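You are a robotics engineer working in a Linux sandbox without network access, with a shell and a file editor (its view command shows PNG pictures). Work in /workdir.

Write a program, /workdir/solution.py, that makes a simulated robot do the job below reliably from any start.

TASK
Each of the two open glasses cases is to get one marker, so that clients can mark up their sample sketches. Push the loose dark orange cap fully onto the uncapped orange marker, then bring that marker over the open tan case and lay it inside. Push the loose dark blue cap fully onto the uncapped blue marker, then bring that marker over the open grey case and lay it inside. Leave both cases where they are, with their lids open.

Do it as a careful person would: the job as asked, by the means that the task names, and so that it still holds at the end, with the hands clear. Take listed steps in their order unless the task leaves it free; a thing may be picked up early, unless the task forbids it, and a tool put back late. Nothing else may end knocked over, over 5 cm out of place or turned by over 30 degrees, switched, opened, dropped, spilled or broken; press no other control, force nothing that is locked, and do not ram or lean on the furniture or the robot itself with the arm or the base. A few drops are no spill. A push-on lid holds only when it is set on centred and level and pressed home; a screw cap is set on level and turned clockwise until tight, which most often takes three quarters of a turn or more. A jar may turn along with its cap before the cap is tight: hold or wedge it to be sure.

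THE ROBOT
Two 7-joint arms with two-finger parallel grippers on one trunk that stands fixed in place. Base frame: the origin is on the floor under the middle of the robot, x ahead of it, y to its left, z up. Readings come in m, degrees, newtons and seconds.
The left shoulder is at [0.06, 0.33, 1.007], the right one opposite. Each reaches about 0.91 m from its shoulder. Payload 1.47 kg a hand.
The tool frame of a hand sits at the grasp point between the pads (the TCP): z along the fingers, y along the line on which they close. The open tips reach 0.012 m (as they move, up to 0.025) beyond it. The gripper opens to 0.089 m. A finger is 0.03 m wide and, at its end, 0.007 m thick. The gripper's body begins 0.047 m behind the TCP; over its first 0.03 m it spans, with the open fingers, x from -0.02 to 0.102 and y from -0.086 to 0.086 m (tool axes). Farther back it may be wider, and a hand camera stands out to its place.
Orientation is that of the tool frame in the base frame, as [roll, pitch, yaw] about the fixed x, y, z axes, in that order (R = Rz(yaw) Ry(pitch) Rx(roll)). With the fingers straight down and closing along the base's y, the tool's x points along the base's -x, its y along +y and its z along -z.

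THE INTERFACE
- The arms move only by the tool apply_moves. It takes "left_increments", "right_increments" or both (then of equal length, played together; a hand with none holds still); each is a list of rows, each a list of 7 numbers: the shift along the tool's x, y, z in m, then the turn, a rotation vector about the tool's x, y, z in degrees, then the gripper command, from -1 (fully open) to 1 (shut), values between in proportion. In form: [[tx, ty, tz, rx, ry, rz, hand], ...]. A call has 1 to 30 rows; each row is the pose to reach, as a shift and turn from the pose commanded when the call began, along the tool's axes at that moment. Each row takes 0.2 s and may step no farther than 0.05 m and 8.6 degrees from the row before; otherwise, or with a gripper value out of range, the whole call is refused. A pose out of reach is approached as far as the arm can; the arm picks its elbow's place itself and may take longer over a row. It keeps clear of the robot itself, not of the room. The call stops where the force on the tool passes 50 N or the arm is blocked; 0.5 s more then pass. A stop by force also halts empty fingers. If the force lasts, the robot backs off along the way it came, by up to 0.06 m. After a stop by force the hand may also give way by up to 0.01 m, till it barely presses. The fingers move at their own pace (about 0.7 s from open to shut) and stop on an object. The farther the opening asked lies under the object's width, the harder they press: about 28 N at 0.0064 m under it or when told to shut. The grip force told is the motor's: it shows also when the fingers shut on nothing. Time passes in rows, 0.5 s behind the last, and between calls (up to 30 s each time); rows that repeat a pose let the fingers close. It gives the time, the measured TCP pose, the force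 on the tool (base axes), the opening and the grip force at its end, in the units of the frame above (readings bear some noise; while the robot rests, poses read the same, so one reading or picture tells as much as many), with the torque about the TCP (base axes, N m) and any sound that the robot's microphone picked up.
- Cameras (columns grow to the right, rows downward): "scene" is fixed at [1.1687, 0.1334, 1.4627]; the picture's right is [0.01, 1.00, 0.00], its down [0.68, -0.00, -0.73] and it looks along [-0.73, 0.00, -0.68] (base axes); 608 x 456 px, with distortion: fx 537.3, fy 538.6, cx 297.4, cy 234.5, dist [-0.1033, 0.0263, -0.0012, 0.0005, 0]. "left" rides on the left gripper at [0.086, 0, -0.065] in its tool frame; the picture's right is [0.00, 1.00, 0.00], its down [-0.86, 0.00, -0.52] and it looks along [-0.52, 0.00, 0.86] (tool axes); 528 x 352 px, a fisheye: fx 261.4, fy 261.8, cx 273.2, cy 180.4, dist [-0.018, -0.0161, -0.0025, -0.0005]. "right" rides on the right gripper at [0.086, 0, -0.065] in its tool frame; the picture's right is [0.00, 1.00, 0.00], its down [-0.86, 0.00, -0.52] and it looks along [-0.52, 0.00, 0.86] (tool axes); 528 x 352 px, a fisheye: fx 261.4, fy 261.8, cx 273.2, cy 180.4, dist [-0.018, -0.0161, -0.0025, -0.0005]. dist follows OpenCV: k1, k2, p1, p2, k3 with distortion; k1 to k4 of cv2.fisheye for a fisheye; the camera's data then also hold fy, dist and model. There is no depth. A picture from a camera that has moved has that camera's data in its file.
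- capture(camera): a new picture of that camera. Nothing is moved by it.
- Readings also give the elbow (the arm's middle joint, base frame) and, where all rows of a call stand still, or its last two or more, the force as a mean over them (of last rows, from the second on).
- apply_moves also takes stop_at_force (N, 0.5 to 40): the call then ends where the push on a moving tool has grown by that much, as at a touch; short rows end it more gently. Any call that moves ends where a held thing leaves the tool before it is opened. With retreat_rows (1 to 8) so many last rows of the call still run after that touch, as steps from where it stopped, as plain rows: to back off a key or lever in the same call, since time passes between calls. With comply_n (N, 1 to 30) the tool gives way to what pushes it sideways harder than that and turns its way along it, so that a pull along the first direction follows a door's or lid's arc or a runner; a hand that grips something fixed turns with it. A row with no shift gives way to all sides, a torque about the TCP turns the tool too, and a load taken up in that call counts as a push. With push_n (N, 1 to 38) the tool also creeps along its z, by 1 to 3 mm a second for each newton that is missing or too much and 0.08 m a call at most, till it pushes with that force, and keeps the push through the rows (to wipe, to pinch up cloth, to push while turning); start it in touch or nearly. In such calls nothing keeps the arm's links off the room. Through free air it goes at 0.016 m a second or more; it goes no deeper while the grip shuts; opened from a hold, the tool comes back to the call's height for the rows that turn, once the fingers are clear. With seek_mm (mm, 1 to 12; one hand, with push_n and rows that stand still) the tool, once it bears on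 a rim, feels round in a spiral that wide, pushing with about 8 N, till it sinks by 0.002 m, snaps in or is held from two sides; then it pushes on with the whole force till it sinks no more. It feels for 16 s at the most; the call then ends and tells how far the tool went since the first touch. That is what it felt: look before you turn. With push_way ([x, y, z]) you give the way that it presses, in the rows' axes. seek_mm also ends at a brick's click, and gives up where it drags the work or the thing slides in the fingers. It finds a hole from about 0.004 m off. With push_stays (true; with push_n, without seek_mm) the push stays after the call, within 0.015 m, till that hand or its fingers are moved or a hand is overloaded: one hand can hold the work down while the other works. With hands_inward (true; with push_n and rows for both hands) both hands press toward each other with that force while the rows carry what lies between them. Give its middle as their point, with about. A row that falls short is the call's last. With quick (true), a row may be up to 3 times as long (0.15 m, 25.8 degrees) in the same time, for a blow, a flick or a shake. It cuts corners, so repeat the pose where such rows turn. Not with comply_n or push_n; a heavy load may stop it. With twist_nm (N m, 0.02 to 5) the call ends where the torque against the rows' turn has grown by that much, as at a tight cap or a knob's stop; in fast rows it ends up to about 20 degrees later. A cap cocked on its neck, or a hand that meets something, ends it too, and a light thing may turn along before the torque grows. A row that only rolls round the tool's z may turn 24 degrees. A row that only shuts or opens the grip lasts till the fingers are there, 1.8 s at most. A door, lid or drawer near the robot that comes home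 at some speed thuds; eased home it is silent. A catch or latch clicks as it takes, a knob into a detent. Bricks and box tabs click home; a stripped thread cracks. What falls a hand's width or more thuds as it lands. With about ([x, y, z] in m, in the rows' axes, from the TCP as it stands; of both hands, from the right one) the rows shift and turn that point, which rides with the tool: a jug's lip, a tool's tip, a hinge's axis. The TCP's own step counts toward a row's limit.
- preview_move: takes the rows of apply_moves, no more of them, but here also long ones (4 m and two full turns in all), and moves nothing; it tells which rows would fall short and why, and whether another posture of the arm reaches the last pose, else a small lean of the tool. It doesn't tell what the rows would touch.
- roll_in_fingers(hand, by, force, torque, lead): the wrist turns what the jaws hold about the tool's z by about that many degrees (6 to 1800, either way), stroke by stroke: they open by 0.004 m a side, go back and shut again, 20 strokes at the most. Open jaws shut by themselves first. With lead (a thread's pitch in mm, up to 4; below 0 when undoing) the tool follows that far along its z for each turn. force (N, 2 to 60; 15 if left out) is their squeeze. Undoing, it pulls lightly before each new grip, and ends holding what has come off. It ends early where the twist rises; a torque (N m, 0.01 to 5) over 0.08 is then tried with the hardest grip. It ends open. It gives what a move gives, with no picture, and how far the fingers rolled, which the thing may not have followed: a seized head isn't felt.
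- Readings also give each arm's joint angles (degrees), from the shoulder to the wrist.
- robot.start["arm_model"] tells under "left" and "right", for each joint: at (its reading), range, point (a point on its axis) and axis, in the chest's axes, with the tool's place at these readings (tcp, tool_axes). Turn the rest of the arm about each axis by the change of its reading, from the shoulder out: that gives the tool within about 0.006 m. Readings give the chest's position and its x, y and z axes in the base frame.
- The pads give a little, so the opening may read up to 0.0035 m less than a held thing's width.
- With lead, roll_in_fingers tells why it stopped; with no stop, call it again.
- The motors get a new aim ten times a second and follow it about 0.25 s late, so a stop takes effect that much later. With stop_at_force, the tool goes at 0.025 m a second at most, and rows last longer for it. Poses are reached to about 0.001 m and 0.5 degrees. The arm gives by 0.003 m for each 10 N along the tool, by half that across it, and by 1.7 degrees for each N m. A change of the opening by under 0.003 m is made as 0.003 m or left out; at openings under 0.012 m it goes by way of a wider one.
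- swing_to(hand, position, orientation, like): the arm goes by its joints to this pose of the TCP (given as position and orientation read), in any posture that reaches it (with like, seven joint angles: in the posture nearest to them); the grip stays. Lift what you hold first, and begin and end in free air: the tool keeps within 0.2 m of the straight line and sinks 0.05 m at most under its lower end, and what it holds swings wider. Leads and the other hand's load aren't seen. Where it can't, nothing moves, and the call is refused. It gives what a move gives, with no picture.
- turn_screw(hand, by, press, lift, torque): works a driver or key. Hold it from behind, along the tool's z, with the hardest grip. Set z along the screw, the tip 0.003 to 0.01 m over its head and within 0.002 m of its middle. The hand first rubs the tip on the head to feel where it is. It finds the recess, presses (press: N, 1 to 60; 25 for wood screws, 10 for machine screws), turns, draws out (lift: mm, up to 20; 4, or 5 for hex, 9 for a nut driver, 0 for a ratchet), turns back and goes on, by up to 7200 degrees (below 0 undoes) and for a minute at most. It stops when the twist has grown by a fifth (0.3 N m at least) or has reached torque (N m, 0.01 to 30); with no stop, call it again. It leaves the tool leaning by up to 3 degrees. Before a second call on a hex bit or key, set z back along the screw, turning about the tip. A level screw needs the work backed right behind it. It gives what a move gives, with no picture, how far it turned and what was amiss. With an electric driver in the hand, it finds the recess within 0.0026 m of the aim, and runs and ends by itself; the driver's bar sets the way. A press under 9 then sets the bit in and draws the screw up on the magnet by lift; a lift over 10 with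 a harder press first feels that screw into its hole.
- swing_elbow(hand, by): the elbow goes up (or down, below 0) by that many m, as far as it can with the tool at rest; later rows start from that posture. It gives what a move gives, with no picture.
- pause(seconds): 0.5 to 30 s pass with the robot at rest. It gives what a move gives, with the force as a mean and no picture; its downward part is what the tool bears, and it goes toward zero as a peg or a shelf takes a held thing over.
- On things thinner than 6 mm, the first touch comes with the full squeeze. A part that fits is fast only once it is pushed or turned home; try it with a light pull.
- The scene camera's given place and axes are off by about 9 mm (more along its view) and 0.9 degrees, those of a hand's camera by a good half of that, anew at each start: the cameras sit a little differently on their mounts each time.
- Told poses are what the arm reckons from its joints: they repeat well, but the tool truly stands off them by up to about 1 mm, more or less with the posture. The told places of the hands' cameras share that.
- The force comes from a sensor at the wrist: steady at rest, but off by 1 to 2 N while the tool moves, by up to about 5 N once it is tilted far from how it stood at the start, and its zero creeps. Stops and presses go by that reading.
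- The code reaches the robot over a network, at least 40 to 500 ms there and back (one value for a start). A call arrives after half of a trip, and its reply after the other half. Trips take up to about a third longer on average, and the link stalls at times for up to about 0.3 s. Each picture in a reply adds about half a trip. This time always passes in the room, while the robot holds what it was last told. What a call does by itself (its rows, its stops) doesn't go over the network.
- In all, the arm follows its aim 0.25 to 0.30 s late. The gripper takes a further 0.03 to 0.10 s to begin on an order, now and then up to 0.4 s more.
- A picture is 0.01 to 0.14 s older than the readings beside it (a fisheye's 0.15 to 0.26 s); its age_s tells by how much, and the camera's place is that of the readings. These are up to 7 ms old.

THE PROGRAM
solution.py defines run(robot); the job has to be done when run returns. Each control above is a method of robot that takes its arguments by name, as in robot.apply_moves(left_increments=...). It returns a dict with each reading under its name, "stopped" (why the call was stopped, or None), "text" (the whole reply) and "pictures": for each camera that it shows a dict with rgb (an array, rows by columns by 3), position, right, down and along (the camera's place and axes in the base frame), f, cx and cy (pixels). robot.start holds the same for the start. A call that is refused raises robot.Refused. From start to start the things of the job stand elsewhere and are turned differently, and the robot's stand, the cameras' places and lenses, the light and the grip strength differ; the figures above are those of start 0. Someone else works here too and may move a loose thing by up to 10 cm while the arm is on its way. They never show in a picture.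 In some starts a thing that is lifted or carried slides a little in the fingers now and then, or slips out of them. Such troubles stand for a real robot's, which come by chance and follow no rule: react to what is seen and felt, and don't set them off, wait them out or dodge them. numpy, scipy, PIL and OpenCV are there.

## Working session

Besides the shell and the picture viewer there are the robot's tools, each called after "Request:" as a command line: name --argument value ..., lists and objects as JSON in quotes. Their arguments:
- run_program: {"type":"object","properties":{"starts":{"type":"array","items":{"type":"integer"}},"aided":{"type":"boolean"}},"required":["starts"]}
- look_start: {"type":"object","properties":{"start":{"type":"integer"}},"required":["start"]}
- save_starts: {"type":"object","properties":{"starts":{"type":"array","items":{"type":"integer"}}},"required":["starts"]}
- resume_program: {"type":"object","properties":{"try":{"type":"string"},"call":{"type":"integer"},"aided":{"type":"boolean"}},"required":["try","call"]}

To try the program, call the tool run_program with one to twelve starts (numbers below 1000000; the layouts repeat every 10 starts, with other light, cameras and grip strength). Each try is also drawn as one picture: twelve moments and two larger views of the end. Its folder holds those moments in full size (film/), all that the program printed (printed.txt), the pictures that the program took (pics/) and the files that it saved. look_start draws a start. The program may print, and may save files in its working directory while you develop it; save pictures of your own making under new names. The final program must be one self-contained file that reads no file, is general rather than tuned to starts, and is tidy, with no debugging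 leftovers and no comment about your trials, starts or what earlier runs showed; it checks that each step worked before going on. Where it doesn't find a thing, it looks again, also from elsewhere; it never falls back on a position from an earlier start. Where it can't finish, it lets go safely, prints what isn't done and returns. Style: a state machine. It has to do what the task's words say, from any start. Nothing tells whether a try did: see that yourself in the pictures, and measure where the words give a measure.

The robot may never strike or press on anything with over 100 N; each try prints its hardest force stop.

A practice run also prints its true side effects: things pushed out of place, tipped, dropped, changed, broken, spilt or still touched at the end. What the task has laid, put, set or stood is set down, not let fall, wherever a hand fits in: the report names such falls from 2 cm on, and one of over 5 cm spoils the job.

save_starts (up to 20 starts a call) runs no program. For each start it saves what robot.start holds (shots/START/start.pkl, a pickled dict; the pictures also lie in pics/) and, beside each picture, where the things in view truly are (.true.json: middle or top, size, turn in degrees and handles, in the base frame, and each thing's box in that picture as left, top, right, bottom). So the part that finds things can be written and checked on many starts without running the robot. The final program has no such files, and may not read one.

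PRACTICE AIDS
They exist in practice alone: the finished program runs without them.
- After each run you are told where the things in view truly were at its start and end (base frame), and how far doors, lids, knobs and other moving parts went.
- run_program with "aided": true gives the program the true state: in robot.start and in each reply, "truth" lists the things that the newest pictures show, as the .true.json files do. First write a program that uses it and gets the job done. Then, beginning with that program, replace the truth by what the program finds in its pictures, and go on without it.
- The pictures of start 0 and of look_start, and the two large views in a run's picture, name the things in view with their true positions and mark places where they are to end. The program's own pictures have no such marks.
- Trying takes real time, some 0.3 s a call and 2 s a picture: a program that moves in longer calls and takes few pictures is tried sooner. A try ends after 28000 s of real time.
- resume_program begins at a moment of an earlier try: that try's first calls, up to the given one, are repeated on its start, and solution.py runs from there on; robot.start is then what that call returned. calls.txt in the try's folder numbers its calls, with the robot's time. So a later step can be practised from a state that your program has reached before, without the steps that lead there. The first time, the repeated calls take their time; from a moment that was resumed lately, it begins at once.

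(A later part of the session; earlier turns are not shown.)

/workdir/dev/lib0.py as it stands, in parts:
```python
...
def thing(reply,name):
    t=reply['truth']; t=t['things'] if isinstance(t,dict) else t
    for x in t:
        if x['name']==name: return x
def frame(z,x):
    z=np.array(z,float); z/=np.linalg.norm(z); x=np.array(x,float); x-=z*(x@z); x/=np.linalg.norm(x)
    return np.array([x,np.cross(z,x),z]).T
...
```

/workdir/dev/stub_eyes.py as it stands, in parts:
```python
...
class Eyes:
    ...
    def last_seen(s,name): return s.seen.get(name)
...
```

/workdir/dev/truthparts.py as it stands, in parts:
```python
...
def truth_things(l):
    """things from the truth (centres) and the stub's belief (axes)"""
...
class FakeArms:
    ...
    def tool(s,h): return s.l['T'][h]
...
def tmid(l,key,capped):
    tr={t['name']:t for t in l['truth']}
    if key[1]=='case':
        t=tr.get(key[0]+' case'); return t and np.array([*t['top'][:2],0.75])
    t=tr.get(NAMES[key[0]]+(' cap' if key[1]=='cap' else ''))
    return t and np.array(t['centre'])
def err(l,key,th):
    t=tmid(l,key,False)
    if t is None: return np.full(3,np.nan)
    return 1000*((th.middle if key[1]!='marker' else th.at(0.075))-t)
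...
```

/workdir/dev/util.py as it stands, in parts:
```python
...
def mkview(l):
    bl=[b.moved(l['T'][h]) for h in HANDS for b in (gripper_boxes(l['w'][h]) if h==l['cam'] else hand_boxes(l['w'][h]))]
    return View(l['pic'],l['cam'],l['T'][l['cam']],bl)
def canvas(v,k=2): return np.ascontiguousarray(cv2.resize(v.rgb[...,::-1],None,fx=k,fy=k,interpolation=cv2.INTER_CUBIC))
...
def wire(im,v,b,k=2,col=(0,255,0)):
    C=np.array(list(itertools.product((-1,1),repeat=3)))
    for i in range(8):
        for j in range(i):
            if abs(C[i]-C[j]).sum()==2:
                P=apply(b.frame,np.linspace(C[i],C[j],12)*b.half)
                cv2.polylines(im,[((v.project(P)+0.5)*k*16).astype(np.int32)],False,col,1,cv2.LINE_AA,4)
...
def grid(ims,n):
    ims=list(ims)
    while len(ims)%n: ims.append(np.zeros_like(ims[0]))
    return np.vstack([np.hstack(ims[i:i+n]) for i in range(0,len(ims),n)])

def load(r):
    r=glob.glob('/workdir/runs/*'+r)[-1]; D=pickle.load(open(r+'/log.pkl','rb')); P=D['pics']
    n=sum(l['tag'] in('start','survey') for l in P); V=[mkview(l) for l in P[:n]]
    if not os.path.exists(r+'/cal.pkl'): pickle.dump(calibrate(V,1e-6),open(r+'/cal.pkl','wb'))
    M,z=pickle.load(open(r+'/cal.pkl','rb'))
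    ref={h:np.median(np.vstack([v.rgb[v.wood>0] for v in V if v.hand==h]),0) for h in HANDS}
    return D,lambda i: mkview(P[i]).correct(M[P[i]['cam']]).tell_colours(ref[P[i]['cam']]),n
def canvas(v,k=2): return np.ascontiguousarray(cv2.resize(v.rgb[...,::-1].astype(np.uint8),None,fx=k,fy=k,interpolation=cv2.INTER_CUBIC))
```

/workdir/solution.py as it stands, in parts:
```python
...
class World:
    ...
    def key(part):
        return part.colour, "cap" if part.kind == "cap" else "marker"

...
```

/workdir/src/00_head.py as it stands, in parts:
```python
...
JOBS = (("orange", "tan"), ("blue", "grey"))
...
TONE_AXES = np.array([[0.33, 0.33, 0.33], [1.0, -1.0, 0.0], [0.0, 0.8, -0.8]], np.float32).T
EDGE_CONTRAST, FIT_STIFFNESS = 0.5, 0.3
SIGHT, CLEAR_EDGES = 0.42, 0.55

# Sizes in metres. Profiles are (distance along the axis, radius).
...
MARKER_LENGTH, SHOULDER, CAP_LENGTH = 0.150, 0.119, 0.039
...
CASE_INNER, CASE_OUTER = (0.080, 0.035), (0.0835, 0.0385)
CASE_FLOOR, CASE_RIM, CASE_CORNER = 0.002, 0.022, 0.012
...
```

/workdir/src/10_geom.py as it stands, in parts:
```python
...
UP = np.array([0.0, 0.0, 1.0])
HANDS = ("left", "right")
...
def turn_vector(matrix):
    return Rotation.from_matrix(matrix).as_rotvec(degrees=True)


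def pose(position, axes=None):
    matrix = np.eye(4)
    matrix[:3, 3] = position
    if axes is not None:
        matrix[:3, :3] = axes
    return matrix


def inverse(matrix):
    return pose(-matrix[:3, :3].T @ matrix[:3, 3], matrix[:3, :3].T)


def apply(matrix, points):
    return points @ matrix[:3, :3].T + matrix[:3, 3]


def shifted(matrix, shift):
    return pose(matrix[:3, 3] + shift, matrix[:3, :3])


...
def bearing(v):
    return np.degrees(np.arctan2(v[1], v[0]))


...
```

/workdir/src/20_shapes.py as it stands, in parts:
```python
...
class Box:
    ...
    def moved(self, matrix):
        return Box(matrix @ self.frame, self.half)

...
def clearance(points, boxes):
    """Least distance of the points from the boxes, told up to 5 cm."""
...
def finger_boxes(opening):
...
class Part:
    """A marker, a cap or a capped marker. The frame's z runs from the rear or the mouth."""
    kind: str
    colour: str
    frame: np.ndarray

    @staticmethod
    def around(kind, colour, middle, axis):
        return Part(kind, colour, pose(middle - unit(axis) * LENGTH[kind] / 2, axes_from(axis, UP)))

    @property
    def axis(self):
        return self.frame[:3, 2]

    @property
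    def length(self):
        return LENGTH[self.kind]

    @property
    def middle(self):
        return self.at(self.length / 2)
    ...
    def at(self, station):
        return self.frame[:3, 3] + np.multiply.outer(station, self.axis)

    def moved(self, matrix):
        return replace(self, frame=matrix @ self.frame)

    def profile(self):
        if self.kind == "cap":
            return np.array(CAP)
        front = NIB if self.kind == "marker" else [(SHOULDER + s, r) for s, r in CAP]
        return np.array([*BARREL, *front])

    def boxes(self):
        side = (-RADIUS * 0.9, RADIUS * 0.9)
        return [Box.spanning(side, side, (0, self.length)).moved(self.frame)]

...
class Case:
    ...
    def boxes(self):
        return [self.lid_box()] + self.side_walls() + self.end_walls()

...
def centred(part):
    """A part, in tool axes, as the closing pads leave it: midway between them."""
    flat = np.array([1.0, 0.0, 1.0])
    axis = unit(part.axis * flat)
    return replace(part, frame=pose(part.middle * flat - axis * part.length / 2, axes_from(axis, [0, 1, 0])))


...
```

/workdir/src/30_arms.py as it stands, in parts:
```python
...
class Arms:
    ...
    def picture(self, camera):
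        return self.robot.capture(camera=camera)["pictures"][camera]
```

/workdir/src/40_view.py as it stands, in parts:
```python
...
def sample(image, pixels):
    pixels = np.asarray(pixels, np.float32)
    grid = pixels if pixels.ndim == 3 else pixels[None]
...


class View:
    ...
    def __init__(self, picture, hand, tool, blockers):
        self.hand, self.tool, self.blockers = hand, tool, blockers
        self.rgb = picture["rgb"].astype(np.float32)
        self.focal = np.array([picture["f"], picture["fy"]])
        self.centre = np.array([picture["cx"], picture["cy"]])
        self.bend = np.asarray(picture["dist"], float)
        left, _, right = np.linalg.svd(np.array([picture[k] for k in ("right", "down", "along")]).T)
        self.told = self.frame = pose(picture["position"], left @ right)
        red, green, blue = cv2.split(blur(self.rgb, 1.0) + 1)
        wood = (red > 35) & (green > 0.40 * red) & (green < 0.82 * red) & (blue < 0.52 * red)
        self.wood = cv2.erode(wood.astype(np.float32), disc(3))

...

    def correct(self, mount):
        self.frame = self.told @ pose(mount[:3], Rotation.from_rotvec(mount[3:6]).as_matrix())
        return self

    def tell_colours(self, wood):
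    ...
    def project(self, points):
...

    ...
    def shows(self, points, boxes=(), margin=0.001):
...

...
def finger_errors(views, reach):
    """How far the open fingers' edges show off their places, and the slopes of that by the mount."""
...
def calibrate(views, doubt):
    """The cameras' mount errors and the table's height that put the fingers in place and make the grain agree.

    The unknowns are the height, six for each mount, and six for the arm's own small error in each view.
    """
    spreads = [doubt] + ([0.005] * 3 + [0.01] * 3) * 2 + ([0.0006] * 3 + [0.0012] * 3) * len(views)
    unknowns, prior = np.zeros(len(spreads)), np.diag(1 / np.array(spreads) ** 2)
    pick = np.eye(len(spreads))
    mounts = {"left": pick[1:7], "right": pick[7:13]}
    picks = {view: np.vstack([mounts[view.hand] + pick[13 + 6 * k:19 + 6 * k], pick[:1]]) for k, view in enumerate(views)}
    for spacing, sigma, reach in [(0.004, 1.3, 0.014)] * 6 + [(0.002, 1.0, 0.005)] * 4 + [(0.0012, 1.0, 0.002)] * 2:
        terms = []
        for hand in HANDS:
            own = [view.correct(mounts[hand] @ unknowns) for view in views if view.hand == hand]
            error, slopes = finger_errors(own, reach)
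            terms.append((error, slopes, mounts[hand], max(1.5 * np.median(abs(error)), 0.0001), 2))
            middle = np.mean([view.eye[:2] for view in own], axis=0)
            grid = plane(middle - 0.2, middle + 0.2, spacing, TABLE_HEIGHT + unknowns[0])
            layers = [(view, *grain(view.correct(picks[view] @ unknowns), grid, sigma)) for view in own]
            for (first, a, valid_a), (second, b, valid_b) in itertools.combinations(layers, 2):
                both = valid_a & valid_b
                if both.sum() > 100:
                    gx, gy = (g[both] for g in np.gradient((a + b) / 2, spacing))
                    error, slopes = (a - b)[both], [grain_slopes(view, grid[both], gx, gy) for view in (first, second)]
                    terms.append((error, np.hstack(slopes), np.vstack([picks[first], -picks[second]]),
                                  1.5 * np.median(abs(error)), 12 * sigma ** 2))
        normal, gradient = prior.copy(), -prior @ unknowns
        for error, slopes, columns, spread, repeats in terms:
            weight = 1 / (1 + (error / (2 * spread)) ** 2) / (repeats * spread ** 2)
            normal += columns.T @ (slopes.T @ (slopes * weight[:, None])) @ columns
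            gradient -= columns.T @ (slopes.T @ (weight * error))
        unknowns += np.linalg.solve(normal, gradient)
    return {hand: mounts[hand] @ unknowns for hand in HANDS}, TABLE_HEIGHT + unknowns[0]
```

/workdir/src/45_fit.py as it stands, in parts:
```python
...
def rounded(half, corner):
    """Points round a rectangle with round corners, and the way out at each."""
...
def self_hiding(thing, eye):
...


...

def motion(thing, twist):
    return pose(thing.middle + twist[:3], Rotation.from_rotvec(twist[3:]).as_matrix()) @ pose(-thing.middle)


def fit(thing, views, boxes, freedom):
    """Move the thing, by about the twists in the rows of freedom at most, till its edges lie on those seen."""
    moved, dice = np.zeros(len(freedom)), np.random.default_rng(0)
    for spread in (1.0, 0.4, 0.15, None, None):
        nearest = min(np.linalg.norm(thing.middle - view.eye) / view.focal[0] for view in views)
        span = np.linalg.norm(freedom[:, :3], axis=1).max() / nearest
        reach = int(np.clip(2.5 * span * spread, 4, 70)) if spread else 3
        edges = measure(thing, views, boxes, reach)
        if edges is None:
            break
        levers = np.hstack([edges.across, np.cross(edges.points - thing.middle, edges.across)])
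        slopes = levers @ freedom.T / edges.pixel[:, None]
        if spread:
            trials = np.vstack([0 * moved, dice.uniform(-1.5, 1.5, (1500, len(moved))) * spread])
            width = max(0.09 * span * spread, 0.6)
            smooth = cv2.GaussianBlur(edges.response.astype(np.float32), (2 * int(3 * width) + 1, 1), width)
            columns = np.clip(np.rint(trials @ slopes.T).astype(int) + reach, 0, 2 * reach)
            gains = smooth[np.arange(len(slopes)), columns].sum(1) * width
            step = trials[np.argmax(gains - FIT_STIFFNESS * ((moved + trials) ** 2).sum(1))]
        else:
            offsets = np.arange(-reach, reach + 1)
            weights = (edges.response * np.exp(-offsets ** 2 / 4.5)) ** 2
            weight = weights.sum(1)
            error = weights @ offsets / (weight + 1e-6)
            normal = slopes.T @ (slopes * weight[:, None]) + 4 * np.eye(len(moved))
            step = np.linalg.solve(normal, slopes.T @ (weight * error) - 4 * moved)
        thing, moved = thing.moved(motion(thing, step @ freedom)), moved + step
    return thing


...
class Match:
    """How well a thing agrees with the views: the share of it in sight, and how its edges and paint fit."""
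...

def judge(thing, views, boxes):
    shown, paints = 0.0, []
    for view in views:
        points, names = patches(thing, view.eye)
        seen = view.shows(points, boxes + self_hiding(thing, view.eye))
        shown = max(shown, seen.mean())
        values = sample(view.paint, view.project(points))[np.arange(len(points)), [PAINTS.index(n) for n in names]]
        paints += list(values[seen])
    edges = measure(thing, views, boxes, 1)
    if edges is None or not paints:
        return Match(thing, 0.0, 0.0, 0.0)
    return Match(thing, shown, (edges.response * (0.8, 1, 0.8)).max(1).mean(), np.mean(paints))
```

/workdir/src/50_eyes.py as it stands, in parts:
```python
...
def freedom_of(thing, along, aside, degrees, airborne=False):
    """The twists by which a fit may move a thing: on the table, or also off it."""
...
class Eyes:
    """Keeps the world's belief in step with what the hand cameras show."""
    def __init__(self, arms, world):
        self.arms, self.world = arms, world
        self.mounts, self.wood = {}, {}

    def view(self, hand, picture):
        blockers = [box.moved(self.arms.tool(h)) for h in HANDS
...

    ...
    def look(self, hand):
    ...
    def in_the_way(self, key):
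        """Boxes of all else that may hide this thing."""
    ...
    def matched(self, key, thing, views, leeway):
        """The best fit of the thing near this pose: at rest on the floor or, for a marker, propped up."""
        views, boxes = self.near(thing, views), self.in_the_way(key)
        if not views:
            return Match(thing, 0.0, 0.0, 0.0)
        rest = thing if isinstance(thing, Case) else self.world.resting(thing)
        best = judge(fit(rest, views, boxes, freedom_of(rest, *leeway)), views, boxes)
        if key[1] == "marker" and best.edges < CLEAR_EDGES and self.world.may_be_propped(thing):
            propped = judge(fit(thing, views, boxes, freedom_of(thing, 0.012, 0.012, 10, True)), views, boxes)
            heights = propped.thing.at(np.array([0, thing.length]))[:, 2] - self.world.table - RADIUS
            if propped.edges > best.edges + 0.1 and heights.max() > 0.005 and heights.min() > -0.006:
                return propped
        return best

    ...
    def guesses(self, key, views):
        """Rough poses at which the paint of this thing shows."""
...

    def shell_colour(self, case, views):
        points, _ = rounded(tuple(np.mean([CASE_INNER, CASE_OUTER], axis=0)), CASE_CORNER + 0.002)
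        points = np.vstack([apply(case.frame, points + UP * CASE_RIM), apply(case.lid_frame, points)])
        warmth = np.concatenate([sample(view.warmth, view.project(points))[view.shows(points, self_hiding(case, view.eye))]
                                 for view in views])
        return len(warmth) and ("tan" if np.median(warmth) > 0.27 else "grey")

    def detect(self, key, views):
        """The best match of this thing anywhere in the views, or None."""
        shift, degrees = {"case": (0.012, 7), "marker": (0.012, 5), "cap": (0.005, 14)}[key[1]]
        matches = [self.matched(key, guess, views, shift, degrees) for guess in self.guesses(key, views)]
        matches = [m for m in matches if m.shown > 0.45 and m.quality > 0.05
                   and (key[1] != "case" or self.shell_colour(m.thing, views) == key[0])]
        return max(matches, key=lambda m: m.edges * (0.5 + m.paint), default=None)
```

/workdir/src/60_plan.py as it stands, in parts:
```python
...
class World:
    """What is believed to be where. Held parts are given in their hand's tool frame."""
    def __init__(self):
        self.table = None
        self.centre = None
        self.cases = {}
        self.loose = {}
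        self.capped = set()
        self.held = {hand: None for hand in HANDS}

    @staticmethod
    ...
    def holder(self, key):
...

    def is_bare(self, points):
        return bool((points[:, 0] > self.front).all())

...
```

View /workdir/dev/a.png

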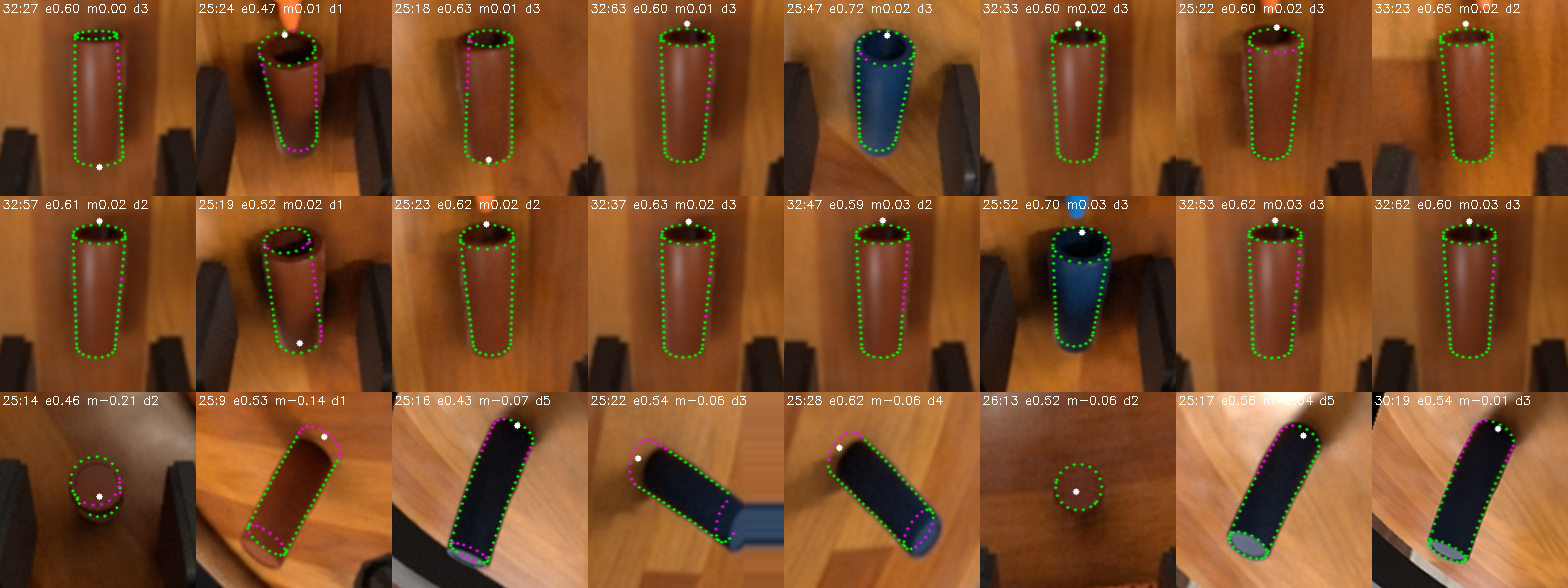

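```bash
cd /workdir && rm runs/011_start25/cal.pkl runs/010*/cal.pkl 2>/dev/null; cat > dev/off.py <<'E'
exec(open('dev/util.py').read()); exec(open('dev/truthparts.py').read())
from collections import defaultdict
for r in ('012_start26','012_start27','012_start28','012_start30','012_start32','012_start33','011_start25'):
    D,get,n=load(r); S=defaultdict(list)
    for i,l in enumerate(D['pics'][8:90],8):
        T,H=truth_things(l); h=l['cam']; Ti=inverse(l['T'][h]); v=None
        if l['T'][h][2,2]>-0.93: continue
        if h in H and l['w'][h]>0.01:
            t=tmid(l,World.key(H[h]),0)
            if t is not None: S[h,'held'].append(-apply(Ti,t)*1e3)
        for k,th in T.items():
            if k[1]=='case' or np.linalg.norm(apply(Ti,th.middle)[:2])>0.03: continue
            v=v or get(i); bx=[b for kk,o in T.items() if kk!=k for b in o.boxes()]+[b for hh,p in H.items() for b in p.moved(l['T'][hh]).boxes()]
            if not th.upright: th=Part.around(th.kind,th.colour,th.middle,l['T'][h][:3,0]*[1,1,0]*(-1 if k[1]=='cap' else np.sign(th.axis@l['T'][h][:3,0])))
            m=judge(fit(th,[v],bx,freedom_of(th,0.003,0.003,4)),[v],bx)
            if m.shown>0.8 and m.edges>0.55: S[h,k[1]].append(Ti[:3,:3]@(m.thing.middle-th.middle)*1e3)
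    print(r,' | '.join('%s %s n%d %s'%(k[0][0],k[1],len(S[k]),np.round(np.median(S[k],0)[1 if k[1]=='held' else slice(2)],1)) for k in sorted(S)))
E
python3 dev/off.py
```

```text
012_start26 l cap n5 [ 0.8 -0.9] | l held n10 -0.6 | l marker n5 [ 1.  -0.2] | r cap n3 [-0.6 -2.6] | r held n10 -0.1 | r marker n6 [-1.4 -2.4]
012_start27 l held n4 -0.1 | l marker n5 [-0.4 -1.4] | r cap n15 [-2.4  0.9] | r held n28 0.3
012_start28 l cap n10 [0.3 1.9] | l held n15 0.2 | l marker n5 [-1.2  0.1] | r held n15 0.1 | r marker n17 [ 1.6 -0.3]
012_start30 l cap n5 [-0.9 -1.5] | l held n10 0.2 | l marker n4 [-0.9 -0.1] | r held n1 0.3 | r marker n2 [-0.8  2.9]
012_start32 l held n2 0.6 | l marker n3 [ 0.5 -0.2] | r cap n43 [-2.3 -0.9] | r held n28 0.1
012_start33 l cap n9 [ 1.4 -1. ] | l held n15 -0.1 | l marker n5 [ 0.4 -0. ] | r held n5 0.4 | r marker n6 [-2.2  0.1]
011_start25 l cap n9 [-1.   1.5] | l held n15 0.3 | l marker n5 [-0.7 -1.2] | r held n5 -0.3 | r marker n6 [0.6 1.2]
```

```bash
cd /workdir && cat > dev/off2.py <<'E'
exec(open('dev/util.py').read()); exec(open('dev/truthparts.py').read())
r,hh=sys.argv[1:3]; D,get,n=load(r)
for i,l in enumerate(D['pics'][8:70],8):
    T,H=truth_things(l); h=l['cam']; Ti=inverse(l['T'][h])
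    if h!=hh or l['T'][h][2,2]>-0.93: continue
    v=get(i); o=''
    if h in H and l['w'][h]>0.01:
        t=tmid(l,World.key(H[h]),0); p=H[h].moved(l['T'][h]); R=l['T'][h][:3,:3]
        fr=np.array([[*R[:,0]*.003,0,0,0],[*R[:,1]*.003,0,0,0],[*R[:,2]*.001,0,0,0],[0,0,0,*R[:,1]*.03],[0,0,0,*R[:,2]*.02]]); m=judge(fit(p,[v],[],fr),[v],[])
        if t is not None: o+=' HELD %s true %s seen %s e%.2f'%(p.kind,np.round(apply(Ti,t)*1e3,1),np.round(apply(Ti,m.thing.middle if p.kind=='cap' else m.thing.at(0.075))*1e3,1),m.edges)
    for k,th in T.items():
        if k[1]=='case' or np.linalg.norm(apply(Ti,th.middle)[:2])>0.03: continue
        bx=[b for kk,q in T.items() if kk!=k for b in q.boxes()]
        if not th.upright: th=Part.around(th.kind,th.colour,th.middle,l['T'][h][:3,0]*[1,1,0]*(-1 if k[1]=='cap' else np.sign(th.axis@l['T'][h][:3,0])))
        m=judge(fit(th,[v],bx,freedom_of(th,0.003,0.003,4)),[v],bx)
        o+=' %s true %s seen %s e%.2f'%(k[1],np.round(apply(Ti,th.middle)*1e3,1),np.round(apply(Ti,m.thing.middle)*1e3,1),m.edges)
    print(i,l['tag'],'yaw %.0f'%bearing(l['T'][h][:3,0]),o)
E
python3 dev/off2.py 012_start26 right
```

```text
18 take yaw 89 
19 take yaw 89 
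20 set_down yaw 89  HELD cap true [ 4.7  0.5 26.6] seen [ 4.5 -1.9 26.6] e0.67
21 set_down yaw 90  HELD cap true [ 4.8  0.1 26.8] seen [ 5.  -1.5 25.7] e0.61
22 set_down yaw 90  cap true [-11.    1.   68.8] seen [-10.9  -1.5  68.8] e0.78
23 slip_on yaw 89  cap true [ 3.9 -0.2 64.4] seen [ 3.3 -2.9 64.4] e0.76
24 slip_on yaw 89  cap true [ 4.7 -0.2 19.3] seen [ 4.1 -2.3 19.3] e0.73
25 slip_on yaw 90  HELD cap true [ 4.   0.3 18.5] seen [ 4.2 -1.9 19.2] e0.63
26 slip_on yaw 90  HELD cap true [ 4.3 -0.2 19.1] seen [ 4.5 -2.2 19.1] e0.64
27 slip_on yaw 90  HELD cap true [ 4.2  0.2 19.4] seen [ 4.5 -1.5 19. ] e0.52
28 slip_on yaw 90  cap true [ 4.5  0.3 65. ] seen [ 4.5 -1.6 65. ] e0.75
30 press_home yaw -89 
38 take yaw 0  marker true [ 5.5 -1.1 62.2] seen [ 3.1 -2.7 62.2] e0.78
39 take yaw -0  marker true [ 4.3  0.6 18.7] seen [ 1.9 -0.8 18.7] e0.76
40 set_down yaw -0  HELD marker true [ 4.5  0.3 17.6] seen [ 1.2 -2.  18.3] e0.70
41 set_down yaw 75  HELD marker true [ 4.7  0.1 18.1] seen [ 2.9 -2.2 18.3] e0.75
42 set_down yaw 75  marker true [ 5.1  4.7 63.3] seen [ 4.2  2.2 63.3] e0.81
60 press_home yaw 165 
61 press_home yaw 165 
62 take yaw 75  marker true [ 8.7  0.1 63.8] seen [ 8.6 -2.4 63.8] e0.84
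63 take yaw 75  marker true [ 9.1 -0.2 18.1] seen [ 9.1 -2.5 18.1] e0.79
64 lay yaw 75  HELD capped true [ 5.9  0.2 18.9] seen [ 4.9 -2.3 18.4] e0.78
65 lay yaw 3  HELD capped true [ 5.9 -0.6 18.5] seen [ 4.  -2.4 18.3] e0.70
66 lay yaw 3  HELD capped true [ 5.9 -0.6 18.5] seen [ 7.9 -2.3 18. ] e0.66
67 confirm yaw 3  marker true [ 9.4  6.  81.9] seen [ 7.5  3.1 82.4] e0.66
```

```bash
cd /workdir && cat > dev/fing3.py <<'E'
exec(open('dev/util.py').read())
D,get,n=load(sys.argv[1]); ims=[]
for i in map(int,sys.argv[2].split(',')):
    l=D['pics'][i]; h=l['cam']; v=get(i); k=3; im=canvas(v,k); im=(255*(im/255.)**0.5).astype(np.uint8)
    for j in (0,3): wire(im,v,finger_boxes(l['w'][h])[j].moved(l['T'][h]),k)
    ims.append(im[190*k:290*k,140*k:400*k]); print(l['w'][h])
cv2.imwrite('dev/a.png',grid(ims,2))
E
python3 dev/fing3.py 012_start26 3,18,21,30
```

```text
0.0889
0.0216
0.0141
0.0
```

View /workdir/dev/a.png

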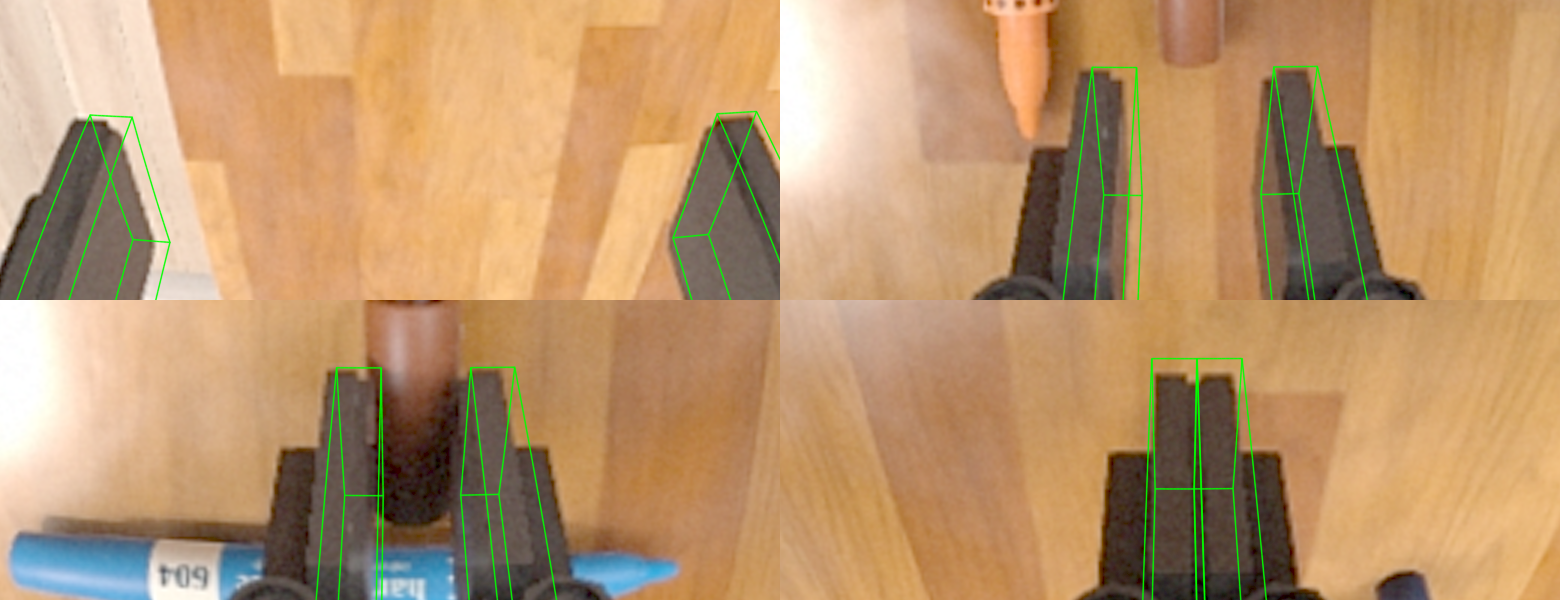

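```bash
cd /workdir && python3 - <<'E'
exec(open('dev/util.py').read())
for r in ('012_start26','012_start30'):
    D,get,n=load(r)
    for i in (1,3,5,7,18,21,30,38,42,0,2,4,8,14):
        l=D['pics'][i]; h=l['cam']; v=mkview(l); X=inverse(l['T'][h])@v.told
        print(r[-2:],i,h[0],np.round(X[:3,3]*1e3,2),np.round(turn_vector(X[:3,:3]),2),l['pic'].get('age_s'))
print(l['pic'].keys())
E
```

```text
26 1 r [ 87.3   1.  -64.4] [-24.42 -24.39  87.64] 0.175
26 3 r [ 87.4   -0.83 -64.5 ] [-24.35 -24.34  87.65] 0.19
26 5 r [ 85.82  -1.06 -64.85] [-24.31 -24.41  87.65] 0.18
26 7 r [ 85.4   -0.65 -64.7 ] [-24.36 -24.5   87.63] 0.173
26 18 r [ 87.25  -0.65 -64.08] [-24.35 -24.34  87.68] 0.203
26 21 r [ 87.41  -0.83 -64.02] [-24.37 -24.35  87.6 ] 0.199
26 30 r [ 85.59   0.73 -64.55] [-24.43 -24.51  87.55] 0.196
26 38 r [ 85.58  -0.94 -64.3 ] [-24.37 -24.5   87.62] 0.18
26 42 r [ 87.05  -0.86 -64.4 ] [-24.32 -24.35  87.59] 0.175
26 0 l [ 85.7  -0.6 -64.2] [-24.46 -24.39  87.68] 0.206
26 2 l [ 86.89  -0.48 -64.15] [-24.4  -24.47  87.59] 0.193
26 4 l [ 86.61   0.5  -63.88] [-24.34 -24.45  87.63] 0.203
26 8 l [ 86.76   0.47 -64.1 ] [-24.34 -24.4   87.66] 0.19
26 14 r [ 85.71  -0.7  -65.06] [-24.37 -24.5   87.62] 0.19
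30 1 r [ 88.71  -1.35 -62.85] [-24.41 -24.52  87.64] 0.202
30 3 r [ 87.7    0.17 -63.1 ] [-24.4  -24.45  87.67] 0.194
30 5 r [ 88.27   0.99 -63.36] [-24.39 -24.33  87.62] 0.202
30 7 r [ 88.51   1.32 -62.95] [-24.42 -24.36  87.68] 0.223
30 18 l [ 86.35  -0.41 -63.29] [-24.47 -24.33  87.59] 0.221
30 21 l [ 85.35  -0.26 -64.25] [-24.28 -24.41  87.65] 0.207
30 30 l [ 85.53  -0.13 -64.2 ] [-24.3  -24.44  87.72] 0.219
30 38 l [ 85.91  -0.99 -63.85] [-24.37 -24.32  87.63] 0.207
30 42 r [ 88.52   1.12 -63.2 ] [-24.36 -24.35  87.68] 0.214
30 0 l [ 86.29   1.1  -63.75] [-24.36 -24.54  87.67] 0.205
30 2 l [ 85.6    0.01 -63.8 ] [-24.35 -24.41  87.67] 0.201
30 4 l [ 85.87  -0.76 -63.96] [-24.38 -24.28  87.65] 0.219
30 8 l [ 86.33  -0.78 -63.86] [-24.38 -24.41  87.7 ] 0.206
30 14 l [ 87.26   0.22 -64.25] [-24.46 -24.4   87.66] 0.22
dict_keys(['position', 'right', 'down', 'along', 'f', 'cx', 'cy', 'fy', 'dist', 'model', 'age_s', 'rgb'])
```

```bash
cd /workdir && python3 - <<'E'
p='/workdir/src/40_view.py'; s=open(p).read()
s=s.replace('''        self.told = self.frame = pose(picture["position"], left @ right)
''','''        self.frame = pose(picture["position"], left @ right)
''')
s=s.replace('''    def correct(self, mount):
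        self.frame = self.told @ pose(mount[:3], Rotation.from_rotvec(mount[3:6]).as_matrix())
        return self
''','''    def mounted(self, mount):
        """Place the camera by its pose in the tool frame."""
        self.frame = self.tool @ mount
        return self
''')
s=s.replace('''    for spacing, sigma, reach in''','''    told = {view.hand: inverse(view.tool) @ view.frame for view in views}
    for spacing, sigma, reach in''')
s=s.replace("view.correct(mounts[hand] @ unknowns)","view.mounted(told[hand] @ twisted(mounts[hand] @ unknowns))")
s=s.replace("view.correct(picks[view] @ unknowns)","view.mounted(told[hand] @ twisted(picks[view] @ unknowns))")
s=s.replace("return {hand: mounts[hand] @ unknowns for hand in HANDS}","return {hand: told[hand] @ twisted(mounts[hand] @ unknowns) for hand in HANDS}")
s=s.replace("([0.0006] * 3 + [0.0012] * 3)","([0.0004] * 3 + [0.0012] * 3)")
open(p,'w').write(s)
p='/workdir/src/10_geom.py'; s=open(p).read()
s=s.replace('''def inverse(''','''def twisted(twist):
    """The pose given by a shift and a rotation vector in radians."""
    return pose(twist[:3], Rotation.from_rotvec(twist[3:6]).as_matrix())


def inverse(''')
open(p,'w').write(s)
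p='/workdir/src/45_fit.py'; s=open(p).read()
i,j=s.index('def motion('),s.index('def fit(')
s=s[:i]+s[j:]
s=s.replace("thing, moved = thing.moved(motion(thing, step @ freedom)), moved + step","thing, moved = thing.moved(pose(thing.middle) @ twisted(step @ freedom) @ pose(-thing.middle)), moved + step")
open(p,'w').write(s)
E
sed -i 's/view.correct(/view.mounted(/' src/50_eyes.py; sed -i 's/\.correct(/.mounted(/' dev/util.py; rm runs/*/cal.pkl
cat > dev/cal.py <<'E'
exec(open('dev/util.py').read())
R=[]
for d in sys.argv[1:]:
    d=glob.glob('runs/*'+d)[-1]; P=pickle.load(open(d+'/log.pkl','rb'))['pics']; V=lambda:[mkview(l) for l in P if l['tag'] in('start','survey')]
    _,z=calibrate(V(),0.01); M,_=calibrate(V(),1e-6); pickle.dump((M,0.75),open(d+'/cal.pkl','wb')); o='%s z %.1f'%(d,1e3*(z-.75))
    for h in HANDS:
        e,_=finger_errors([v.mounted(M[h]) for v in V() if v.hand==h],0.003); R.append(e.reshape(2,4,5)*1e3); o+=' | %s rms %.2f'%(np.round(M[h][:3,3]*1e3,1),1e3*np.sqrt((e**2).mean()))
    print(o)
print(np.round(np.median(R,(0,1)),2))
E
python3 dev/cal.py 009_start2{1,3,4} 011_start25 012_start{26,27,28,30,32,33}; python3 dev/off.py; python3 dev/capb.py
```

```text
runs/009_start21 z -0.0 | [ 80.5   2.5 -56.9] rms 0.12 | [ 82.4  -1.  -66.4] rms 0.11
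runs/009_start23 z -0.1 | [ 83.6  -0.5 -67.7] rms 0.09 | [ 92.6  -3.3 -71.6] rms 0.11
runs/009_start24 z -0.5 | [ 89.3  -2.5 -61.2] rms 0.10 | [ 86.4   6.1 -52.2] rms 0.20
runs/011_start25 z -0.5 | [ 77.9   3.2 -54.8] rms 0.12 | [ 81.3   1.9 -61.5] rms 0.14
runs/012_start26 z 0.3 | [ 85.8  -1.6 -66.5] rms 0.09 | [ 92.1  -2.8 -71.2] rms 0.09
runs/012_start27 z -0.1 | [ 88.3   5.3 -71.8] rms 0.11 | [ 87.7  -0.5 -56.9] rms 0.10
runs/012_start28 z -0.5 | [ 86.8  -6.  -78.3] rms 0.10 | [ 90.6   2.3 -68.1] rms 0.12
runs/012_start30 z 0.4 | [ 80.6  -4.2 -66.5] rms 0.09 | [ 77.6   1.1 -62.3] rms 0.11
runs/012_start32 z -0.2 | [ 83.5   6.2 -71.1] rms 0.13 | [ 86.6   0.7 -69.7] rms 0.16
runs/012_start33 z -0.4 | [ 88.8   5.5 -57.4] rms 0.15 | [ 84.9   7.1 -60.5] rms 0.11
[[ 0.21  0.13  0.04 -0.02 -0.09]
 [-0.03 -0.04 -0.07 -0.08 -0.1 ]
 [-0.01  0.02  0.01  0.   -0.  ]
 [-0.23 -0.06 -0.05 -0.03 -0.05]]
012_start26 l cap n5 [-0.8 -0.3] | l held n10 -0.6 | l marker n5 [-0.1  0.2] | r cap n3 [-0.2 -0.5] | r held n10 -0.1 | r marker n6 [-0.5 -0.4]
012_start27 l held n4 -0.1 | l marker n5 [-0.5 -0.3] | r cap n14 [-1.3  0.1] | r held n28 0.3
012_start28 l cap n10 [0.1 0.8] | l held n15 0.2 | l marker n5 [-0.  -0.4] | r held n15 0.1 | r marker n17 [-0.2  0. ]
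012_start30 l cap n5 [-0.2 -0.1] | l held n10 0.2 | l marker n5 [-1.9  0.3] | r held n1 0.3 | r marker n2 [-0.6  0.4]
012_start32 l held n2 0.6 | l marker n3 [-0.2  0.5] | r cap n43 [-0.6 -0.1] | r held n28 0.1
012_start33 l cap n10 [0.8 0.1] | l held n15 -0.1 | l marker n5 [-0.7  0. ] | r held n5 0.4 | r marker n6 [-0.7  0.6]
011_start25 l cap n10 [-0.1  0.5] | l held n15 0.3 | l marker n5 [-0.3 -0.3] | r held n5 -0.3 | r marker n6 [-0.2 -0.1]
orange up 42 edges [0.46 0.53 0.75 0.82 0.86] margin [-0.05  0.03  0.09  0.14  0.22] err [0.13 0.18 0.45 1.49 1.81] paint [0.88 0.95]
orange lying 74 edges [0.55 0.58 0.64 0.77 0.88] margin [0.01 0.03 0.08 0.15 0.19] err [0.07 0.28 0.78 1.27 4.08] paint [0.67 0.86]
blue up 154 edges [0.46 0.61 0.73 0.81 0.86] margin [-0.01  0.05  0.08  0.12  0.18] err [0.04 0.36 0.86 1.37 2.93] paint [0.61 0.76]
blue lying 22 edges [0.74 0.76 0.84 0.86 0.86] margin [0.03 0.06 0.1  0.13 0.21] err [0.1  0.32 0.97 1.62 4.06] paint [0.6  0.68]
```

```bash
cd /workdir && python3 - <<'E'
p='/workdir/src/50_eyes.py'; s=open(p).read()
s=s.replace('''        self.mounts, self.wood = {}, {}
''','''        self.mounts, self.wood = {}, {}
        self.faith = Counter()
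''')
i=s.index('    def shell_colour')
s=s[:i]+'''    def shell_colour(self, case, views):
        """Tan or grey, by the outside of the walls that face the cameras; None if too little of them shows."""
        points, outward = rounded(CASE_OUTER, CASE_CORNER)
        warmth = []
        for view, frame in itertools.product(views, (shifted(case.frame, UP * (CASE_RIM - 0.012)), case.lid_frame)):
            wall = apply(frame, points + UP * 0.006)
            rays = view.eye - wall
            facing = (rays * (outward @ frame[:3, :3].T)).sum(1) > 0.35 * np.linalg.norm(rays, axis=1)
            facing &= (points[:, 1] < 0.03) & view.shows(wall, self_hiding(case, view.eye))
            warmth += list(sample(view.warmth, view.project(wall))[facing])
        return None if len(warmth) < 6 else "tan" if np.median(warmth) > 0.3 else "grey"

    def is_free(self, key, thing):
        """Whether nothing else is known to be where this thing would be."""
        if isinstance(thing, Case):
            return all(np.linalg.norm(case.middle - thing.middle) > 0.07
                       for colour, case in self.world.cases.items() if colour != key[0])
        core = thing.at(np.linspace(0.85, 1, 3) * CAP_LENGTH if thing.kind == "cap" else np.linspace(0.01, 0.11, 20))
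        return clearance(core, self.in_the_way(key)) > 0

    def detect(self, key, views):
        """The best match of this thing anywhere in the views, or None."""
        matches = [self.matched(key, guess, views, SEARCH_LEEWAY[key[1]]) for guess in self.guesses(key, views)]
        matches = [m for m in matches if m.shown > 0.5 and m.paint > 0.4 and self.is_free(key, m.thing)
                   and (key[1] != "case" or self.shell_colour(m.thing, views) == key[0])]
        return max(matches, key=lambda match: match.edges + 0.1 * match.paint, default=None)

    def follow(self, key, thing, views):
        """Refit a known thing. A cap is turned end for end once the looks at it speak for that."""
        match = self.matched(key, thing, views, FOLLOW_LEEWAY)
        if key[1] == "cap" and match.shown > 0.7 and match.edges > LIKELY:
            other = self.matched(key, match.thing.reversed(), views, FOLLOW_LEEWAY)
            self.faith[key] = min(self.faith[key] + match.edges - other.edges, 0.5)
            if self.faith[key] < -0.02:
                self.faith[key] *= -1
                return other
        return match

    def update(self, views):
        """Correct, find or forget each thing that isn't held, as the views show it."""
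        for key in self.world.unheld():
            known = self.world.thing(key)
            match = self.follow(key, known, views) if known else Match(None, 0.0, 0.0, 0.0)
            in_sight = match.shown > 0.3
            if not in_sight or match.edges < SURE:
                bar = max(FOUND[key[1]], match.edges + 0.08 if in_sight else SURE if known else 0)
                found = None if known and key[1] == "case" and not in_sight else self.detect(key, views)
                if found and found.edges > bar:
                    match, in_sight, self.faith[key] = found, True, 0.0
            if in_sight and match.edges > LIKELY and match.paint > 0.25:
                self.world.place(key, match.thing)
            elif match.shown > 0.6 and (match.edges < ABSENT or match.paint < 0.15):
                self.world.forget(key)

    def check_grip(self, hand):
        """See whether the held part has slid or swung between the pads."""
        self.regrip(hand, self.look(hand))

    def regrip(self, hand, view):
        part, (x, y, z), none = self.world.held[hand].moved(view.tool), view.tool[:3, :3].T, np.zeros(3)
        freedom = np.array([(x * 0.006, none), (z * 0.005, none), (none, y * np.radians(8))]).reshape(-1, 6)
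        before, after = (judge(p, [view], []) for p in (part, fit(part, [view], [], freedom)))
        if after.edges > max(before.edges + 0.06, LIKELY):
            self.world.held[hand] = after.thing.moved(inverse(view.tool))
'''
open(p,'w').write(s)
p='/workdir/src/00_head.py'; s=open(p).read()
s=s.replace('''EDGE_CONTRAST, FIT_STIFFNESS = 0.5, 0.3
SIGHT, CLEAR_EDGES = 0.42, 0.55
''','''EDGE_CONTRAST, FIT_STIFFNESS, SIGHT = 0.5, 1.0, 0.42

# How far a fit may move a thing (along, aside, degrees), and what its share of matching edges means.
FOLLOW_LEEWAY = (0.005, 0.004, 6)
SEARCH_LEEWAY = {"case": (0.014, 0.010, 7), "marker": (0.022, 0.005, 4), "cap": (0.006, 0.005, 14)}
ABSENT, LIKELY, SURE = 0.35, 0.45, 0.72
FOUND = {"case": 0.62, "marker": 0.58, "cap": 0.58}
''')
open(p,'w').write(s)
p='/workdir/src/50_eyes.py'; s=open(p).read(); s=s.replace("best.edges < CLEAR_EDGES","best.edges < SURE"); open(p,'w').write(s)
p='/workdir/src/45_fit.py'; s=open(p).read()
i,j=s.index('\n    @property\n    def quality'),s.index('\n\ndef judge'); s=s[:i]+s[j:]; open(p,'w').write(s)
p='/workdir/src/20_shapes.py'; s=open(p).read()
s=s.replace('''    def profile(self):''','''    def reversed(self):
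        return Part.around(self.kind, self.colour, self.middle, -self.axis)

    def profile(self):''')
open(p,'w').write(s)
p='/workdir/src/60_plan.py'; s=open(p).read()
s=s.replace('''        self.capped = set()
''','''        self.capped = set()
        self.last_seen = {}
''')
s=s.replace('''    def is_bare(''','''    def unheld(self):
        """Keys of the things that should lie somewhere: cases, markers and loose caps."""
        keys = [(case, "case") for _, case in JOBS] + [(colour, "marker") for colour, _ in JOBS]
        keys += [(colour, "cap") for colour, _ in JOBS if colour not in self.capped]
        return [key for key in keys if not self.holder(key)]

    def thing(self, key):
        return self.cases.get(key[0]) if key[1] == "case" else self.loose.get(key)

    def place(self, key, thing):
        self.last_seen[key] = thing.middle
        if key[1] == "case":
            self.cases[key[0]] = thing
        else:
            self.loose[key] = thing

    def forget(self, key):
        return self.cases.pop(key[0], None) if key[1] == "case" else self.loose.pop(key, None)

    def is_bare(''')
open(p,'w').write(s)
E
cat > dev/replay.py <<'E'
exec(open('dev/util.py').read()); exec(open('dev/truthparts.py').read())
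# replay a log's pictures through Eyes; grasps and releases are taken from the logged belief
for r in sys.argv[1:]:
    r,_,top=r.partition(':'); D,get,n=load(r); P=D['pics'][:int(top or 70)]; w=World(); w.table=0.75; A=FakeArms(P[n-1]); E=Eyes(A,w); t0=time.time(); out=[]; errs=[]
    last={t['name']:t for q in P[:n] for t in q['truth']}; state={}
    for i in range(n-1,len(P)):
        l=A.l=P[i]; last.update({t['name']:t for t in l['truth']}); B=l['belief']; V=[get(j) for j in range(n)] if i<n else [get(i)]
        for h in HANDS:
            p=B['held'][h] and Part(*B['held'][h])
            if p and not w.held[h]:
                q=w.loose.pop(World.key(p),None); w.held[h]=centred(q.moved(inverse(l['T'][h]))) if q and l['tag']=='slip_on' else p
            if w.held[h] and not p:
                k=World.key(w.held[h]); w.held[h]=None
                if k in B['loose']: w.loose[k]=Part(*B['loose'][k])
        for k,p in B['loose'].items():
            if p[0]=='capped' and k[0] not in w.capped:
                w.capped.add(k[0]); w.loose.pop((k[0],'cap'),None); w.loose[k]=replace(w.loose[k],kind='capped') if k in w.loose else Part(*p)
        h=l['cam']
        if w.held[h] and l['w'][h]>0.009:
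            b=w.held[h]; E.regrip(h,V[0]); a=w.held[h]
            if a is not b: out.append('%d grip %s %s->%s'%(i,a.kind,*(np.round(err(dict(truth=list(last.values())),World.key(a),x.moved(l['T'][h]))).astype(int) for x in(b,a))))
        before={k:w.thing(k) for k in w.unheld()}; E.update(V)
        for k in w.unheld():
            th=w.thing(k)
            if th is None: s='none'
            elif th is before[k]: continue
            else:
                e=np.linalg.norm(err(dict(truth=list(last.values())),k,th)); errs.append(e); s='off %.0f'%e if e>3.5 else 'ok'
                if before[k] is not None and k[1]!='case' and before[k].axis@th.axis<0: s+=' flipped'
            if s!=state.get(k,'ok'): out.append('%d %s %s %s'%(i,k[0][0],k[1],s))
            state[k]=s
    print(r,'%.1fs/pic'%((time.time()-t0)/len(P)),'err',np.round(np.nanpercentile(errs,[50,90]),1),'; '.join(out))
E
export OMP_NUM_THREADS=1 OPENBLAS_NUM_THREADS=1; python3 dev/replay.py 012_start{26,27,28} & python3 dev/replay.py 012_start{30,32,33} 011_start25; wait
```

```text
012_start26 1.0s/pic err [0.8 2.8] 7 t case none; 7 g case none; 16 grip cap [0 0 0]->[0 0 2]; 20 grip cap [-1 -1  1]->[-1 -1 -2]; 25 grip cap [ 0 -4 -1]->[ 0 -2 -3]; 27 b marker off 4; 28 b marker ok; 37 b marker off 4; 38 b marker ok; 40 o marker off 5; 43 o marker ok; 45 grip cap [0 0 1]->[0 0 3]; 46 grip cap [1 2 0]->[1 3 2]; 52 o marker off 7; 53 o marker off 8; 55 grip cap [ 2  5 -1]->[ 1  1 -2]; 67 b marker off 5
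012_start27 1.4s/pic err [0.9 1.6] 7 t case none; 7 g case none; 8 t case ok; 16 grip cap [0 0 0]->[0 0 2]; 20 o cap none; 24 o cap off 53; 25 o cap none; 37 o cap ok; 41 grip cap [0 0 0]->[ 0 -1 -1]; 49 o cap ok flipped; 50 o cap ok; 52 grip cap [ 1 -4  0]->[ 0 -2 -1]; 61 o cap ok flipped; 62 o cap off 5; 63 o cap off 7; 64 o cap ok; 68 grip cap [0 0 1]->[ 0 -1 -1]
012_start28 1.3s/pic err [0.8 2.1] 7 t case none; 7 g case none; 8 o marker none; 9 o marker ok; 18 b marker off 4; 26 grip cap [ 0  3 -1]->[ 0  1 -1]; 31 b marker ok; 45 o marker off 6; 46 grip cap [0 0 0]->[0 1 1]; 47 grip cap [ 0  1 -1]->[0 2 1]; 56 grip cap [ 0  3 -1]->[ 0  1 -2]
012_start30 1.0s/pic err [1.8 4.6] 7 t case none; 7 g case none; 11 o marker off 4; 12 o marker off 5; 12 b marker off 4; 13 grip marker [ 1 -1  0]->[ 0 -1  2]; 13 b marker ok; 14 b marker off 6; 15 o marker off 4; 15 b marker off 4; 16 o marker ok; 18 grip cap [ 0 -1  0]->[-1 -2  3]; 19 o marker off 7; 19 b marker off 7; 20 o cap off 4; 21 o marker ok; 21 b marker ok; 21 o cap ok; 28 grip cap [-1  4  0]->[0 0 0]; 31 o marker off 9 flipped; 34 o marker ok; 35 o marker ok flipped; 35 b marker off 6; 36 o marker ok; 36 b marker off 7; 37 grip capped [-1  1  0]->[-1 -1  3]; 41 b marker ok; 45 b marker off 4; 47 grip cap [0 0 0]->[ 0 -2  4]; 48 b marker ok
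012_start32 1.2s/pic err [1.  1.4] 7 t case none; 7 g case none; 8 o cap ok flipped; 9 o cap ok; 25 grip cap [0 0 1]->[ 0 -1 -3]; 32 g case ok; 36 grip cap [0 0 0]->[ 0 -2 -3]; 40 grip cap [-1  1  0]->[-1  0  2]; 41 grip cap [0 0 2]->[ 0 -2 -2]; 51 grip cap [0 1 1]->[ 0 -2 -2]; 66 grip cap [0 1 0]->[ 0 -2 -3]
012_start33 1.5s/pic err [1.3 4. ] 7 t case none; 7 g case none; 8 o marker none; 9 o marker ok; 16 grip cap [0 0 0]->[ 0 -1  3]; 21 grip cap [0 1 0]->[ 0  1 -3]; 26 grip cap [ 0  1 -1]->[ 0 -1 -1]; 44 t case off 7; 44 o marker off 4; 45 t case off 6; 45 o marker ok; 46 grip cap [ 0 -1  0]->[ 0 -1  3]; 46 o marker off 4; 47 b marker off 5; 48 b marker ok; 49 t case off 9; 50 t case off 10; 51 grip cap [0 1 0]->[ 0  1 -2]; 53 t case off 8; 53 o marker ok; 55 t case off 6; 56 grip cap [ 0  3 -1]->[ 0  1 -2]; 59 t case off 7; 59 b marker off 7; 60 t case ok; 62 b marker ok
011_start25 1.3s/pic err [1.  2.7] 7 t case none; 7 g case none; 16 b marker off 4; 17 b marker ok; 20 grip cap [0 1 0]->[ 0  1 -2]; 25 grip cap [ 0  3 -1]->[ 0  1 -2]; 28 o marker off 8; 31 o marker ok; 40 o marker off 5; 43 o marker ok; 45 b cap ok flipped; 46 o marker off 5; 46 b cap ok; 48 o marker off 6; 50 o marker off 4; 53 grip cap [ 0  3 -1]->[ 0  2 -2]; 56 o marker off 9; 65 b marker off 5
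```

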